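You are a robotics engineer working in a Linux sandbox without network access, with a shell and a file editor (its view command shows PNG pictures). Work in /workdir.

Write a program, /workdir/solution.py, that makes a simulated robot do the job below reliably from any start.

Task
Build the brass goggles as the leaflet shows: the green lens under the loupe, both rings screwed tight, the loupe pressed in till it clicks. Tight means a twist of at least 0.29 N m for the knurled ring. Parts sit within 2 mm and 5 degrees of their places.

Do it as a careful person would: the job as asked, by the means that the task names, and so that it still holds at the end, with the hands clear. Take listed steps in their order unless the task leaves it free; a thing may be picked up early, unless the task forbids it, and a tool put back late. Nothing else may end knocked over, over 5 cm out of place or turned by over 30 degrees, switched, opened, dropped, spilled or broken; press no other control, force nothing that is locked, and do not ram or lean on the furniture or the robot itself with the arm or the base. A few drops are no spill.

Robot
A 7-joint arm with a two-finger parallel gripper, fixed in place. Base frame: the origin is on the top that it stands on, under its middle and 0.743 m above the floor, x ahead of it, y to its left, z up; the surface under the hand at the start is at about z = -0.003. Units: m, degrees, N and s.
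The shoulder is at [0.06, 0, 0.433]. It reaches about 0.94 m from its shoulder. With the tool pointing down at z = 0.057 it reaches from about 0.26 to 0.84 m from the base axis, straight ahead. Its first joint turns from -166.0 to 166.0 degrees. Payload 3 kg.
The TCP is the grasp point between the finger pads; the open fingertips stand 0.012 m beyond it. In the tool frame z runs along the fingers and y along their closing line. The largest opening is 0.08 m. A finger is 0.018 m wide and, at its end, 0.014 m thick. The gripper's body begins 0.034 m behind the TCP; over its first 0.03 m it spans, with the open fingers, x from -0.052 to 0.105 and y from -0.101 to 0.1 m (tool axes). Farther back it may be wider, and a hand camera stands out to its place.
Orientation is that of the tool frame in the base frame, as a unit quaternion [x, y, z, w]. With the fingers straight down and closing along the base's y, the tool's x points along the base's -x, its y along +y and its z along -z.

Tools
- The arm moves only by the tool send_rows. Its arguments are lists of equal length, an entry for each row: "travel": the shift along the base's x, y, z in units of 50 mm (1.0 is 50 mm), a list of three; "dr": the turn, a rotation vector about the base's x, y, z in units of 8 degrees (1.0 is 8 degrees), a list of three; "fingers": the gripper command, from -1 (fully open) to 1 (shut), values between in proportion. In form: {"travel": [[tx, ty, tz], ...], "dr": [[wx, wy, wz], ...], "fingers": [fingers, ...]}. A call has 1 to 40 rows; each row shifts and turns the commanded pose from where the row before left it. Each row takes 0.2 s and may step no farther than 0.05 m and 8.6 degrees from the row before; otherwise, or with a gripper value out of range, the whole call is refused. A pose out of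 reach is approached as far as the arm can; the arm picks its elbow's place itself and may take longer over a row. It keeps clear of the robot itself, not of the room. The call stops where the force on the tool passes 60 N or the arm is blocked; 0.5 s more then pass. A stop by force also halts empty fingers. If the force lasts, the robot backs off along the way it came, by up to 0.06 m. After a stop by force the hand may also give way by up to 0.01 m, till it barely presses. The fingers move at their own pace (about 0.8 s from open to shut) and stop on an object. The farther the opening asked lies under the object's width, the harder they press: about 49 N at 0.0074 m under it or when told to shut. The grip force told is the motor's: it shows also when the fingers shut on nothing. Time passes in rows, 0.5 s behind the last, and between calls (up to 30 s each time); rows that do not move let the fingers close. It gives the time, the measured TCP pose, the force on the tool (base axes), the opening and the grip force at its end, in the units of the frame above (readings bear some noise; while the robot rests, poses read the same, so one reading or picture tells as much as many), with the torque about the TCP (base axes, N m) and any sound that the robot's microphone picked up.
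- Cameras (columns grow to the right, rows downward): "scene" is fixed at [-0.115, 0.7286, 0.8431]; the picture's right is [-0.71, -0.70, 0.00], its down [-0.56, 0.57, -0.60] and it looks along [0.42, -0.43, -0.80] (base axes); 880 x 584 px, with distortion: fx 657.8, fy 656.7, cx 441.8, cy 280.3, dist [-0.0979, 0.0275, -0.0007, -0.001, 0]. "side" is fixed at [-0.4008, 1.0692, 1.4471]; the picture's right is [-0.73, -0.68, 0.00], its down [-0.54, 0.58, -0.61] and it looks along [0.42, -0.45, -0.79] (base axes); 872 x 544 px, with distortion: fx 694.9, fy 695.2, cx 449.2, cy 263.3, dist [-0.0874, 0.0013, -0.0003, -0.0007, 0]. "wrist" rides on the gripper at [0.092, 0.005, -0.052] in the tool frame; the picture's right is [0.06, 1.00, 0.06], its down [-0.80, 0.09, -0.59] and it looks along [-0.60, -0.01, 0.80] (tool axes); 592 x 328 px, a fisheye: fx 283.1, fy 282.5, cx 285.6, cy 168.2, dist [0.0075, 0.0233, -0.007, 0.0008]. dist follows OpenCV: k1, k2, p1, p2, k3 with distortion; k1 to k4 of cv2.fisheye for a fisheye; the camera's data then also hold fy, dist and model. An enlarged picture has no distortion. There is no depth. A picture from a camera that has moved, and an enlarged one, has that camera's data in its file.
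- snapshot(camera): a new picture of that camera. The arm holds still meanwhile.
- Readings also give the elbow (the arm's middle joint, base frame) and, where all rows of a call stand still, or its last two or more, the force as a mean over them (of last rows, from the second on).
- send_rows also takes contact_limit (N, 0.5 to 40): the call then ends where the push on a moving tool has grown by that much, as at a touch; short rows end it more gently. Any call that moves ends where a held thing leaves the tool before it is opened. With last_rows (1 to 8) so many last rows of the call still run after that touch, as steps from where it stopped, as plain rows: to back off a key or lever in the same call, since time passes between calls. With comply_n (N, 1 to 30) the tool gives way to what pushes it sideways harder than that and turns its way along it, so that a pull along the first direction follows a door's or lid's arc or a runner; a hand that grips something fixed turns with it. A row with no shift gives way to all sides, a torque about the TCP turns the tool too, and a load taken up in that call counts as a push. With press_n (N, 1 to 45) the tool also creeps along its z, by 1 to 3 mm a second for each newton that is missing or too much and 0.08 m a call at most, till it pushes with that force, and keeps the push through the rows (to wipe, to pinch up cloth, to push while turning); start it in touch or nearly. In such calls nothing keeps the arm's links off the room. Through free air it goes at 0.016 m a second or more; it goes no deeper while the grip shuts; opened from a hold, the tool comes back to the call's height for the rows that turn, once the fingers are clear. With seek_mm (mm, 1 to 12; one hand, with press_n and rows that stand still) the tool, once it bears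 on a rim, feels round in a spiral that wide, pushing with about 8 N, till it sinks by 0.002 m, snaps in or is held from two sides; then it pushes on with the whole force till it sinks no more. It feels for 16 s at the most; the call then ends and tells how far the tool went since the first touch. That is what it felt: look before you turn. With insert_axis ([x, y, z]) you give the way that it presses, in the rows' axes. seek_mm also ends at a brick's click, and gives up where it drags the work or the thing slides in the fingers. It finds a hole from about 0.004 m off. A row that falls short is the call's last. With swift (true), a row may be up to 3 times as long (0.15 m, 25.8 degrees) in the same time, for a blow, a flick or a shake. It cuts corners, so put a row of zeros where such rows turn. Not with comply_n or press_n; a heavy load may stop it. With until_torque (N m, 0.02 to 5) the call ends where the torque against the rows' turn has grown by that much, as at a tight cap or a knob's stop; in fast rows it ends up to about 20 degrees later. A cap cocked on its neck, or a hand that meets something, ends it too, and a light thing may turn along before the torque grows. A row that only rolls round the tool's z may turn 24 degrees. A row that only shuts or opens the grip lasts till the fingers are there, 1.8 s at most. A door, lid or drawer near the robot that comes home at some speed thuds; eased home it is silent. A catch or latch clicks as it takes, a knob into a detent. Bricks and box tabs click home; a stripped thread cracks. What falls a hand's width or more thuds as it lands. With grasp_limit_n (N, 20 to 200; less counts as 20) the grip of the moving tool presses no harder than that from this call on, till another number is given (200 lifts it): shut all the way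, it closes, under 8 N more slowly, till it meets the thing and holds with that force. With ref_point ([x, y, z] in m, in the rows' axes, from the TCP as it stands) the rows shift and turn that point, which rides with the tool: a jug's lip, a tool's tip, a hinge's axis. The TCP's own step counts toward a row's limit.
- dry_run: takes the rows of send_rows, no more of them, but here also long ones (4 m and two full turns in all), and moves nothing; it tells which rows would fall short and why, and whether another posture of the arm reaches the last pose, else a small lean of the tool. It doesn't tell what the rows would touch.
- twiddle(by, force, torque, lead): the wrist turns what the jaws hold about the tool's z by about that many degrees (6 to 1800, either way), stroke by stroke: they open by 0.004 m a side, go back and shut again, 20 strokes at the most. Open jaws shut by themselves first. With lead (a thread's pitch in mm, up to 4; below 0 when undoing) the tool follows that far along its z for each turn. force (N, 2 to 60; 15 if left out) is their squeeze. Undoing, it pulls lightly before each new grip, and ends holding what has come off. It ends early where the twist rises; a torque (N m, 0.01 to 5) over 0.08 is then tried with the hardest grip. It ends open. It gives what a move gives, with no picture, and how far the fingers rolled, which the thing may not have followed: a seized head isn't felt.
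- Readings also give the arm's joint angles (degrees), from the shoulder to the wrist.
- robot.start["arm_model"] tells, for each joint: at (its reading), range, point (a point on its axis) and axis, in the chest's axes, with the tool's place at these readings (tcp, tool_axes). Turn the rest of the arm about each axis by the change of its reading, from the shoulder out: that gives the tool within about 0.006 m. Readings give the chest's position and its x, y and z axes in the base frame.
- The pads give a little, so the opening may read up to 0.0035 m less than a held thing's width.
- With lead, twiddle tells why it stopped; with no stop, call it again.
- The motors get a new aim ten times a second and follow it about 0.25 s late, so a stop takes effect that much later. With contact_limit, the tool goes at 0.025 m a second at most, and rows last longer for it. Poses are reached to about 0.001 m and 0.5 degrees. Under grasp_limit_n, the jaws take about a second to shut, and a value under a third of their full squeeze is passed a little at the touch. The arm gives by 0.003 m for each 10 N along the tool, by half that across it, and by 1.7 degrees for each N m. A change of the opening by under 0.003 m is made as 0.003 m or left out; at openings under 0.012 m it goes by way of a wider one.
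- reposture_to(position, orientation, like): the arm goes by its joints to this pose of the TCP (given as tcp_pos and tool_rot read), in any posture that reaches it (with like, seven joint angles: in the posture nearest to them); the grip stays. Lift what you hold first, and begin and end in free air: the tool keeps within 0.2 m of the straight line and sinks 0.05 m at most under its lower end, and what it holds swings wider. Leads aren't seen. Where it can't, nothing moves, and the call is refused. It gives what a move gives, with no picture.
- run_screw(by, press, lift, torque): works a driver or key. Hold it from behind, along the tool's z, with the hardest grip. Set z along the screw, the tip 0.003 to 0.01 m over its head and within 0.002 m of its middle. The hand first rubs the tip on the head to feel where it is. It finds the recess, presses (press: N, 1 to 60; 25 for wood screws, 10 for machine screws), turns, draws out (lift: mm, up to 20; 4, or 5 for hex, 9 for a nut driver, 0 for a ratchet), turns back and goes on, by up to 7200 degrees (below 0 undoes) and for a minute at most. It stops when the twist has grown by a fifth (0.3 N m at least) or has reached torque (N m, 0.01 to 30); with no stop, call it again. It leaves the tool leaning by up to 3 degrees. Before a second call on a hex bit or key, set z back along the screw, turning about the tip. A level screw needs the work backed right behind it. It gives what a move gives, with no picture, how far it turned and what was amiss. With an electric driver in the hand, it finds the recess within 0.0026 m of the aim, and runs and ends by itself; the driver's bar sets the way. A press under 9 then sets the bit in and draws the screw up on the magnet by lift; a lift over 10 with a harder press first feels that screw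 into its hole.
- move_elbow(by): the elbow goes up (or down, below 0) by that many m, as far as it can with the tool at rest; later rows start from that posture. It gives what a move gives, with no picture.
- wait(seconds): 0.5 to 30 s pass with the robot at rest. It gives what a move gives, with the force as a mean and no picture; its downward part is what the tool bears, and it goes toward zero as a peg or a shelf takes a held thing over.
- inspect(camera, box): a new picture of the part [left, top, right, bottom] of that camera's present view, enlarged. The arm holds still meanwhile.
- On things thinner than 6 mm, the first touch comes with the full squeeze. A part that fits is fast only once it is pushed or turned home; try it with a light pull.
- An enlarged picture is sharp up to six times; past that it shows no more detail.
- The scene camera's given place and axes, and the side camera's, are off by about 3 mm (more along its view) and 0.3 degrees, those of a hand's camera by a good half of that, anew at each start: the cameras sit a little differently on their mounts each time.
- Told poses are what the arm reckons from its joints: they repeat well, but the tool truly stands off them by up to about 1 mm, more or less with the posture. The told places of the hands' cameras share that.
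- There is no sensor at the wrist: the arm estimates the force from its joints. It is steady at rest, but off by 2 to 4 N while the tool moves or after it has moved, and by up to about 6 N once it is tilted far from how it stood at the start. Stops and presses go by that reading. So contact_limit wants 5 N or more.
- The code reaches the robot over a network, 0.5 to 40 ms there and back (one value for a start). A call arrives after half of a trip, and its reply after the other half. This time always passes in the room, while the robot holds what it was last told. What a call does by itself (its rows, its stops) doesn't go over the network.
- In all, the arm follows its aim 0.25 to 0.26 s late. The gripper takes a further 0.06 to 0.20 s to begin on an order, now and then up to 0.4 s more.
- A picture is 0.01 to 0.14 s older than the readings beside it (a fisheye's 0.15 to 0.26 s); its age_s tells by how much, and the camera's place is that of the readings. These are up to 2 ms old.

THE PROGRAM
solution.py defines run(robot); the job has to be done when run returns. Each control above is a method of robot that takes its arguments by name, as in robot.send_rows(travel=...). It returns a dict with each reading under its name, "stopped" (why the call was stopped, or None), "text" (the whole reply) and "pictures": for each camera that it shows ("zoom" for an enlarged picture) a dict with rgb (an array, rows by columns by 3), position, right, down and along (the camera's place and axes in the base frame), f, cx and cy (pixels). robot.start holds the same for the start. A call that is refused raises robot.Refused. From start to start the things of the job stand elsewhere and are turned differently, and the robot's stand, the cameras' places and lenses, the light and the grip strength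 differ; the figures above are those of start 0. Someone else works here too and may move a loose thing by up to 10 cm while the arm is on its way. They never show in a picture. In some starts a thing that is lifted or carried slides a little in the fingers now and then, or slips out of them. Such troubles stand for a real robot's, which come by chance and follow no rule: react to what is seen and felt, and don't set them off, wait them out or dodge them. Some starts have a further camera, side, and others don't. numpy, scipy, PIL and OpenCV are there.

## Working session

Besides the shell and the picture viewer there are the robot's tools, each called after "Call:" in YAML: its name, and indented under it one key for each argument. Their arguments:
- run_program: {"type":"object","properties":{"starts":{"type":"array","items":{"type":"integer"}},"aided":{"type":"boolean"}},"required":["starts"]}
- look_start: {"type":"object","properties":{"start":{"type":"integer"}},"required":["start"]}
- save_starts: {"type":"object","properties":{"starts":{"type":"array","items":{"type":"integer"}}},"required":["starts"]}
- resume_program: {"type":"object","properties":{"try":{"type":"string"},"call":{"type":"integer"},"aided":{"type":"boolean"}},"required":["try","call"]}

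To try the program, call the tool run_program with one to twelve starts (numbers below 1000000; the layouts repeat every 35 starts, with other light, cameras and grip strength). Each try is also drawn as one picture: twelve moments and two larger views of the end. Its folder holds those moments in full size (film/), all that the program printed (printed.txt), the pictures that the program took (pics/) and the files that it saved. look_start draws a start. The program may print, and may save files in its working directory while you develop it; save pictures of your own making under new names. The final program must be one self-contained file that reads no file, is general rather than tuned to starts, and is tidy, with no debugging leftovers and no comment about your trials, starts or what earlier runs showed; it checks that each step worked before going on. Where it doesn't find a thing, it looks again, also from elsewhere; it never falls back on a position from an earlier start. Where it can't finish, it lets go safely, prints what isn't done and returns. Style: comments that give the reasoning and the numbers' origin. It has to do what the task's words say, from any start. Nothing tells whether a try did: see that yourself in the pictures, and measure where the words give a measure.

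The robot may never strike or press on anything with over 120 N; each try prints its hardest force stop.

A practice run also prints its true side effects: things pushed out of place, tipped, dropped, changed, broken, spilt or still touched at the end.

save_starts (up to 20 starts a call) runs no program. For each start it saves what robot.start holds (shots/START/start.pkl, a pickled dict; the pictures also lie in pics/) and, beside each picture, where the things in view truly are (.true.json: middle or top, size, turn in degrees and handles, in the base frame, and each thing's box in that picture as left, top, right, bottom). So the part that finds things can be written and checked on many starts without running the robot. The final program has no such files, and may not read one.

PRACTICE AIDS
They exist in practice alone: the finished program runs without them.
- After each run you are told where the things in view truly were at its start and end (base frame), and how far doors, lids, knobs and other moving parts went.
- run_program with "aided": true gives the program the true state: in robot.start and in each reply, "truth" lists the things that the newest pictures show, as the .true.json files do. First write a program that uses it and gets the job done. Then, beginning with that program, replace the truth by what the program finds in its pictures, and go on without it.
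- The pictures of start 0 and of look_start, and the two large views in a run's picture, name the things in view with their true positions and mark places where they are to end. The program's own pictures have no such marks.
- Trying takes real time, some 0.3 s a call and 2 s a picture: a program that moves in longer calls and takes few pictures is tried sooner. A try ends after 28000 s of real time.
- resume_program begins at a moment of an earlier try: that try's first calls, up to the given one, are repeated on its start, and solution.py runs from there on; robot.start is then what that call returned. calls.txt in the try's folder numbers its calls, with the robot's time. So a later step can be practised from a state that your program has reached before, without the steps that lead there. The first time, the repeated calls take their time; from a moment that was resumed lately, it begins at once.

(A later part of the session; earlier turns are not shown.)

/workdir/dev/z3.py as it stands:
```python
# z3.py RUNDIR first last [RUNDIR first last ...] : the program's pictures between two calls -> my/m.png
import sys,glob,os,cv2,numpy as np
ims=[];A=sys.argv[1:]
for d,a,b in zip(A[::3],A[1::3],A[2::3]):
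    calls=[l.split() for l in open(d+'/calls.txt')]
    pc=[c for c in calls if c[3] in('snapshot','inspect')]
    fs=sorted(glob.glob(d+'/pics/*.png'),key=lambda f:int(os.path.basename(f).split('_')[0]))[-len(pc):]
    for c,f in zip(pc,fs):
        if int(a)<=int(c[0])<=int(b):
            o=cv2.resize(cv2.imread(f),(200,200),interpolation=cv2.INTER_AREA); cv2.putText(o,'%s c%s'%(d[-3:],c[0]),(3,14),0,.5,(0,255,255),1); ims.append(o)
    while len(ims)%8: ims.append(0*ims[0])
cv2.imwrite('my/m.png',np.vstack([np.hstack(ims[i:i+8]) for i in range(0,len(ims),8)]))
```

View /workdir/my/ends119.png

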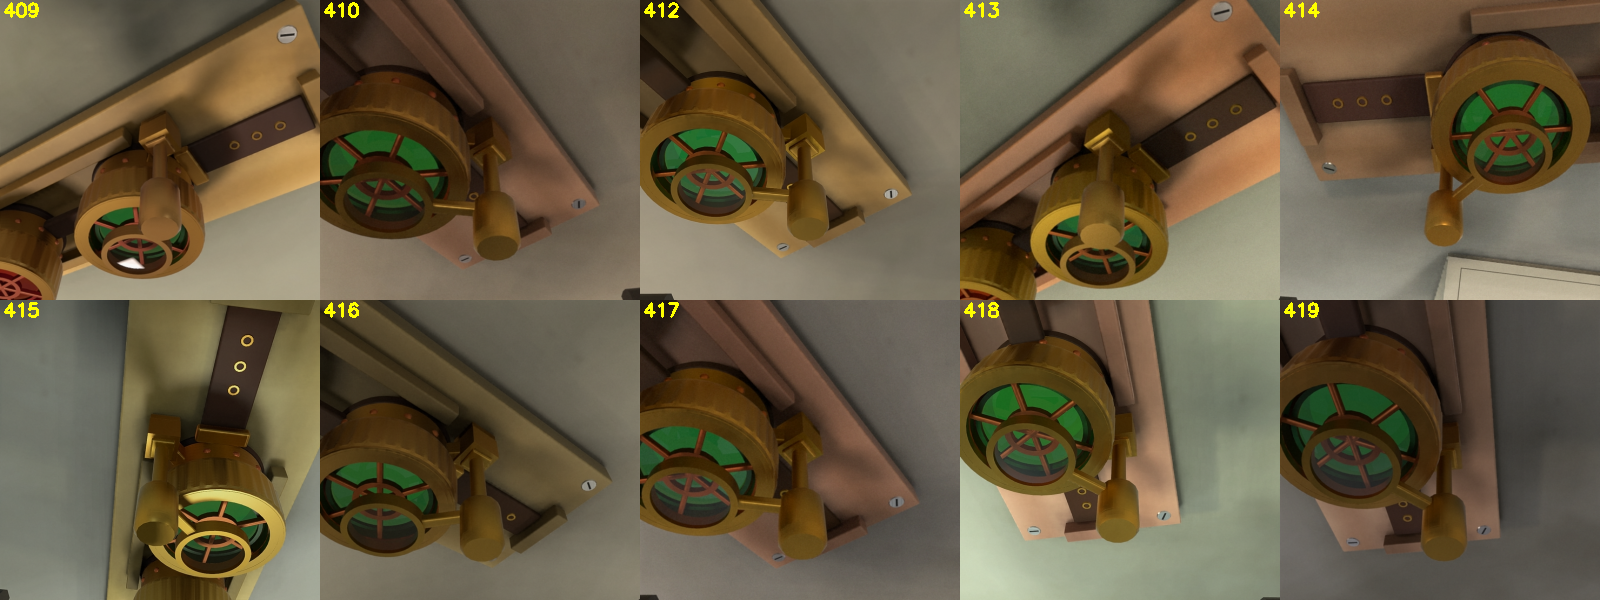

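View /workdir/my/lost_0.png

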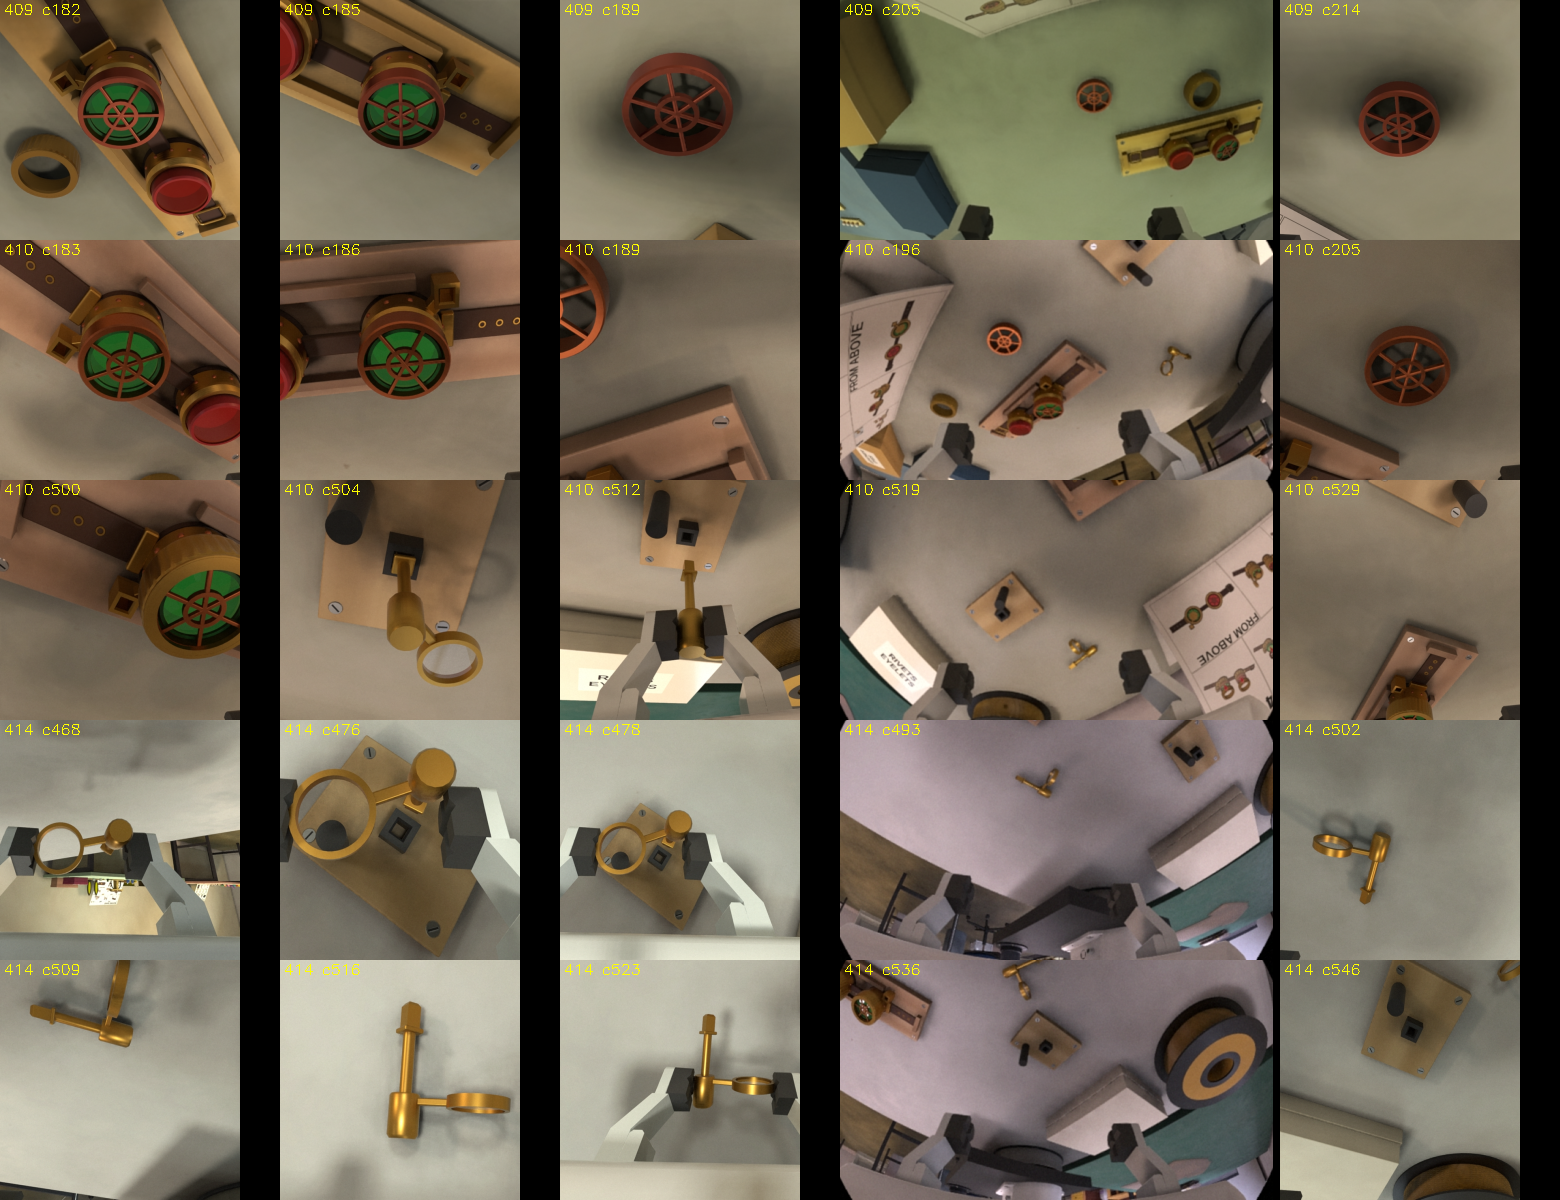

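View /workdir/my/lost_1.png

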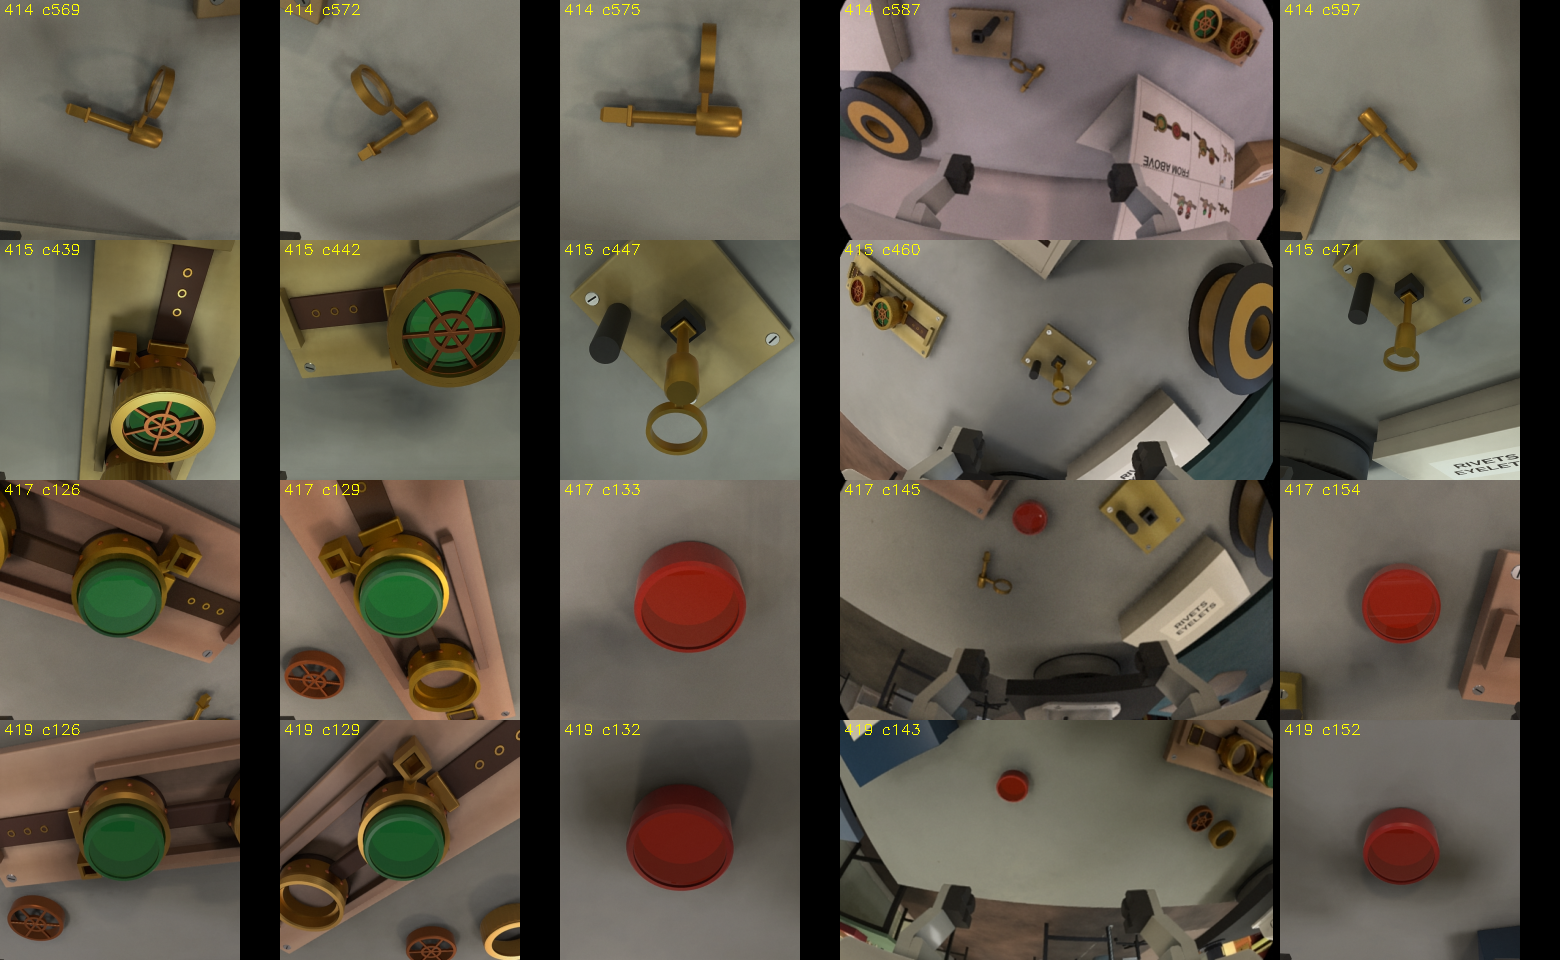

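```bash
cd /workdir && python3 - <<'E'
import glob,itertools
for d in sorted(glob.glob('runs/119_start*')):
    calls=[l.split() for l in open(d+'/calls.txt')]
    s=[({'send_rows':'s','inspect':'Z','snapshot':'P'}[c[3]],c[0]) for c in calls if c[3] in('send_rows','inspect','snapshot')]
    out=[]
    for k,g in itertools.groupby(s,key=lambda t:t[0]):
        g=list(g); out.append(k+str(len(g))+('@'+g[0][1] if len(g)>30 else ''))
    print(d[-3:],' '.join(out))
E
sed -n 189,203p runs/119_start409/calls.txt | tr '\n' ';'; echo; sed -n 476,492p runs/119_start414/calls.txt | tr '\n' ';'; python3 dev/z3.py runs/119_start414 455 660
```

```text
409 P1 s2 P18 Z15 s5 Z3 s5 Z3 s5 Z3 s5 Z3 s5 Z3 s8 Z3 s12 P3 Z4 s5 Z3 s5 Z3 s5 Z3 s10 Z2 s50@281 Z3 s5 Z3 s8 Z2 s49@369 Z3 s5 Z3 s5 Z3 s15 Z2 s16 Z6 s6 Z3 s17 Z2
410 P1 s2 P18 Z15 s5 Z3 s5 Z3 s5 Z3 s5 Z3 s5 Z3 s5 Z3 s3 P3 Z4 s5 Z3 s5 Z3 s5 Z3 s6 Z2 s48@272 Z3 s5 Z3 s6 Z2 s48@354 Z3 s7 Z3 s9 Z3 s15 Z2 s15 Z6 s6 Z1 s2 P3 Z7 s5 Z2 s5 Z4 s5 Z3 s9 Z7 s6 Z3 s34@646 Z2
412 P1 s2 P10 Z15 s5 Z3 s5 Z3 s5 Z3 s5 Z3 s5 Z3 s5 Z3 s5 Z3 s5 Z3 s5 Z3 s8 Z2 s50@216 Z3 s5 Z3 s6 Z2 s73@300 Z3 s5 Z3 s5 Z3 s17 Z2 s15 Z6 s6 Z3 s33@490 Z2
413 P1 s2 P14 Z15 s5 Z3 s5 Z3 s5 Z3 s5 Z3 s5 Z3 s8 Z3 s5 Z3 s8 Z3 s5 Z3 s9 Z2 s48@235 Z3 s5 Z3 s9 Z2 s48@322 Z3 s5 Z3 s5 Z4 s5 Z3 s8 Z3 s16 Z2 s15 Z6 s6 Z3 s15 Z2
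414 P1 s2 P14 Z15 s5 Z3 s5 Z3 s5 Z3 s12 Z3 s5 Z3 s5 Z3 s3 Z1 s5 Z3 s5 Z3 s5 Z3 s9 Z2 s49@246 Z3 s5 Z2 s9 Z4 s5 Z3 s6 Z2 s49@367 Z3 s5 Z2 s5 Z4 s5 Z3 s3 P3 Z4 s5 Z1 s2 P3 Z10 s8 P3 Z4 s5 Z2 s5 Z4 s5 Z3 s5 Z3 s15 Z2 s15 Z6 s6 Z5 s14 Z2
415 P1 s2 P13 Z15 s5 Z3 s7 Z3 s5 Z3 s5 Z3 s5 Z3 s5 Z3 s5 Z3 s5 Z3 s5 Z3 s6 Z2 s41@226 Z3 s5 Z3 s6 Z2 s43@302 Z3 s5 Z3 s9 Z3 s15 Z2 s15 Z6 s9 P3 Z7 s6 Z5 s8 Z2
416 P1 s2 P18 Z15 s5 Z3 s5 Z3 s5 Z3 s5 Z3 s5 Z3 s8 Z3 s5 Z3 s5 Z3 s5 Z3 s9 Z2 s76@255 Z3 s5 Z3 s9 Z2 s50@373 Z3 s5 Z3 s5 Z3 s16 Z2 s17 Z6 s6 Z3 s15 Z2
417 P1 s2 P18 Z15 s5 Z3 s5 Z3 s7 P3 Z4 s5 Z3 s5 Z3 s5 Z3 s5 Z3 s5 Z3 s5 Z3 s5 Z3 s6 Z2 s43@274 Z3 s5 Z4 s6 Z4 s5 Z3 s6 Z2 s45@401 Z3 s5 Z3 s5 Z3 s15 Z2 s15 Z6 s6 Z3 s8 Z2
418 P1 s2 P13 Z15 s5 Z3 s7 Z3 s5 Z3 s5 Z3 s5 Z3 s5 Z3 s3 Z1 s5 Z2 s5 Z4 s5 Z3 s5 Z3 s5 Z3 s6 Z2 s67@267 Z3 s5 Z3 s6 Z2 s49@368 Z3 s5 Z3 s5 Z3 s16 Z2 s15 Z6 s6 Z3 s34@528 Z2
419 P1 s2 P14 Z15 s5 Z5 s5 Z3 s7 P3 Z4 s5 Z3 s5 Z3 s5 Z3 s5 Z3 s5 Z3 s5 Z3 s5 Z3 s6 Z2 s40@272 Z3 s5 Z3 s6 Z2 s40@348 Z2 s8 Z4 s5 Z2 s5 Z4 s5 Z3 s8 Z3 s15 Z2 s15 Z6 s6 Z3 s15 Z2
189 297.4 s inspect;190 299.6 s send_rows;191 302.5 s send_rows;192 303.4 s send_rows;193 304.2 s send_rows;194 304.9 s send_rows;195 305.6 s send_rows;196 306.3 s send_rows;197 307.0 s send_rows;198 307.7 s send_rows;199 308.8 s wait;200 309.7 s send_rows;201 311.2 s send_rows;202 312.5 s send_rows;203 314.7 s reposture_to;
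476 880.9 s inspect;477 882.4 s wait;478 882.4 s inspect;479 885.6 s wait;480 892.4 s reposture_to;481 894.2 s reposture_to;482 896.3 s reposture_to;483 898.3 s reposture_to;484 900.2 s reposture_to;485 902.4 s reposture_to;486 903.5 s send_rows;487 905.1 s send_rows;488 906.6 s send_rows;489 908.9 s reposture_to;490 910.6 s reposture_to;491 912.3 s reposture_to;492 913.3 s wait;
```

View /workdir/my/m.png

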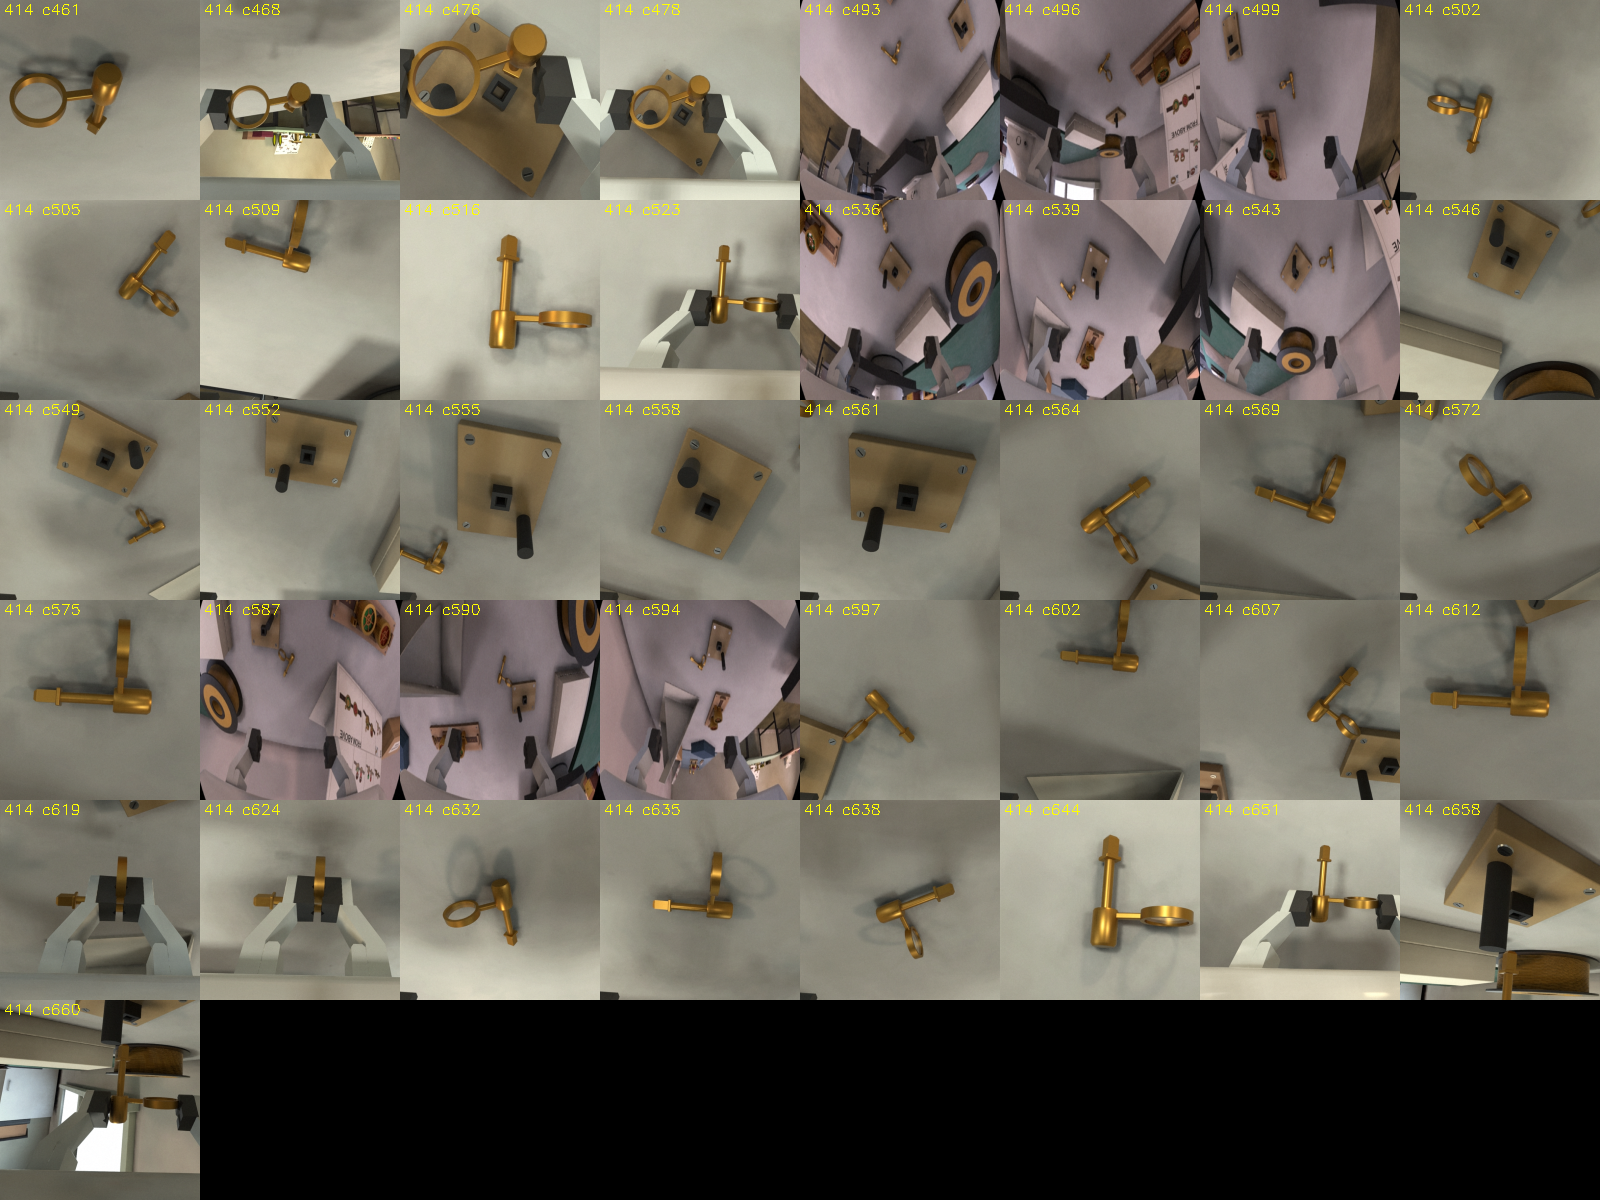

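```bash
cd /workdir && python3 dev/z3.py runs/119_start414 296 348 runs/119_start417 318 375 runs/119_start418 175 216 runs/119_start419 395 440; cmp solution.py runs/119_start419/solution.py && echo same; grep -n -E "open\(|pickle|truth|imwrite|print\(" solution.py
```

```text
same
2035:                print(f"Stopped because {reasons[-1]}. Not done:",
2038:        print("The goggles are built.")
```

View /workdir/my/m.png

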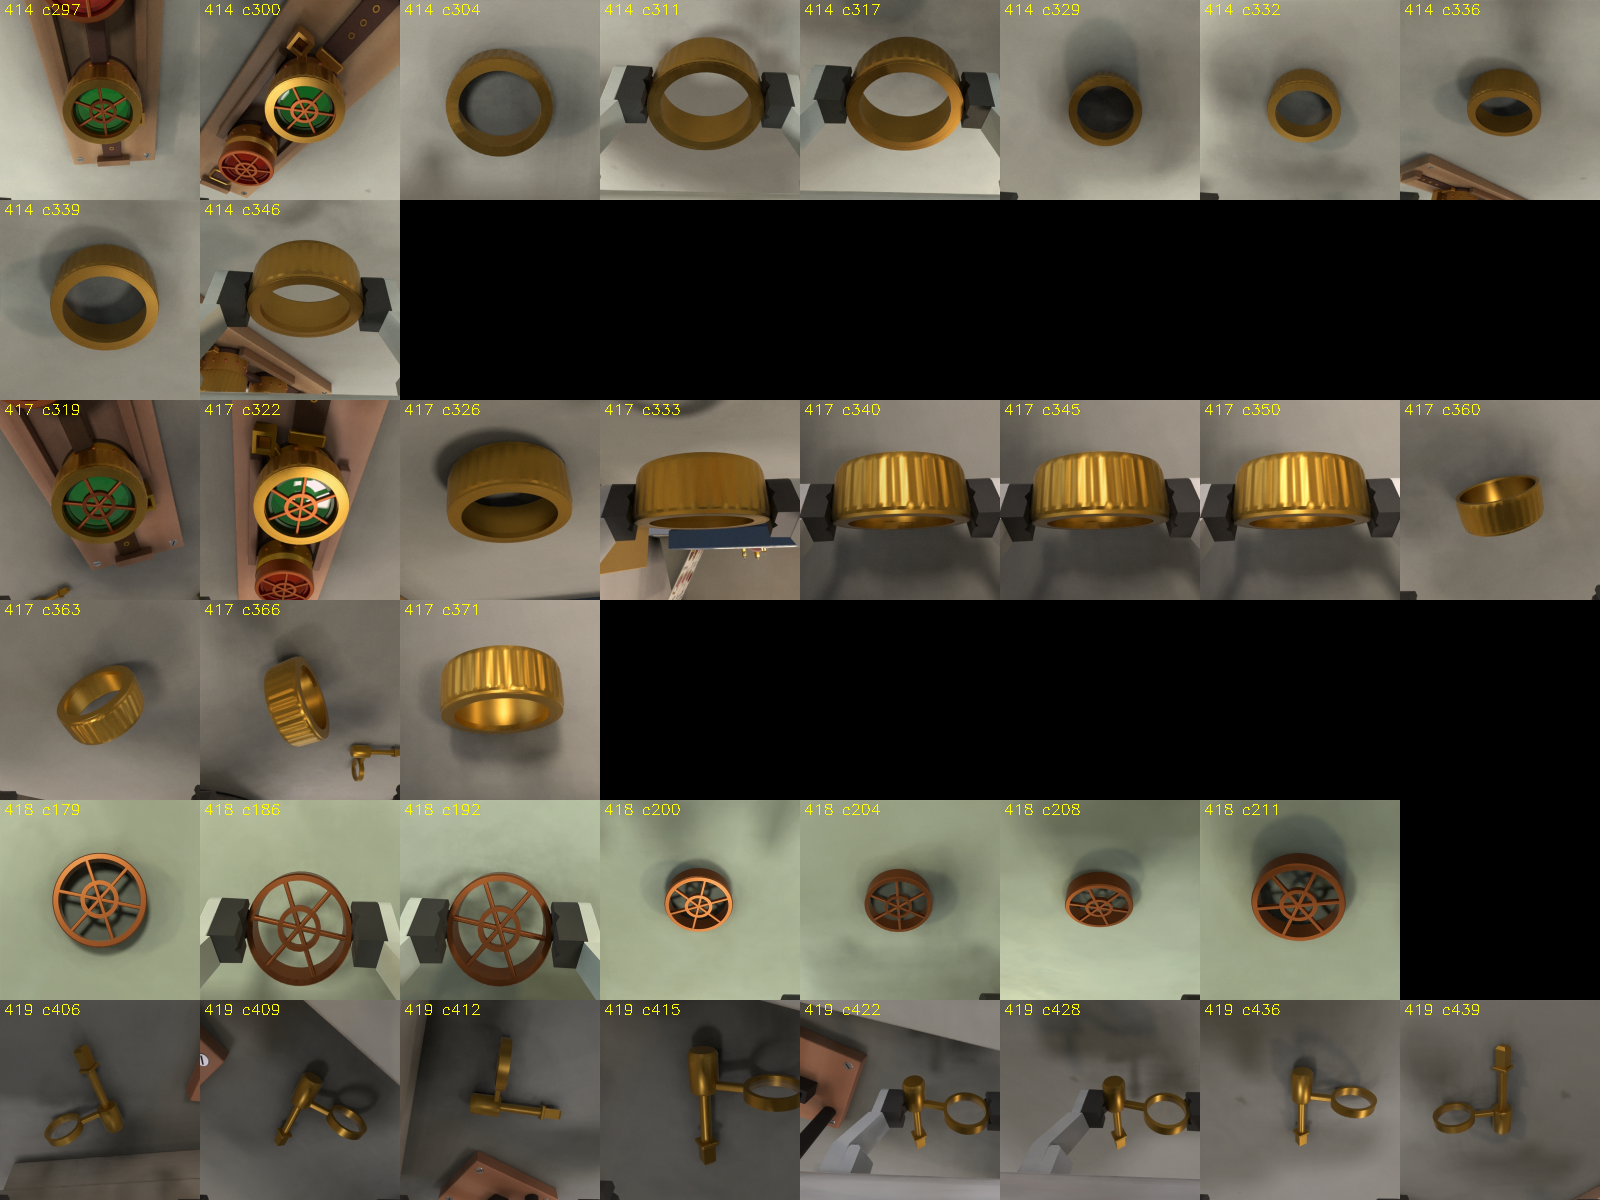

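```bash
cd /workdir && cmp solution.py runs/119_start419/solution.py && echo "same as tested" && python3 -c "import solution; print(callable(solution.run))"
```

```text
same as tested
True
```

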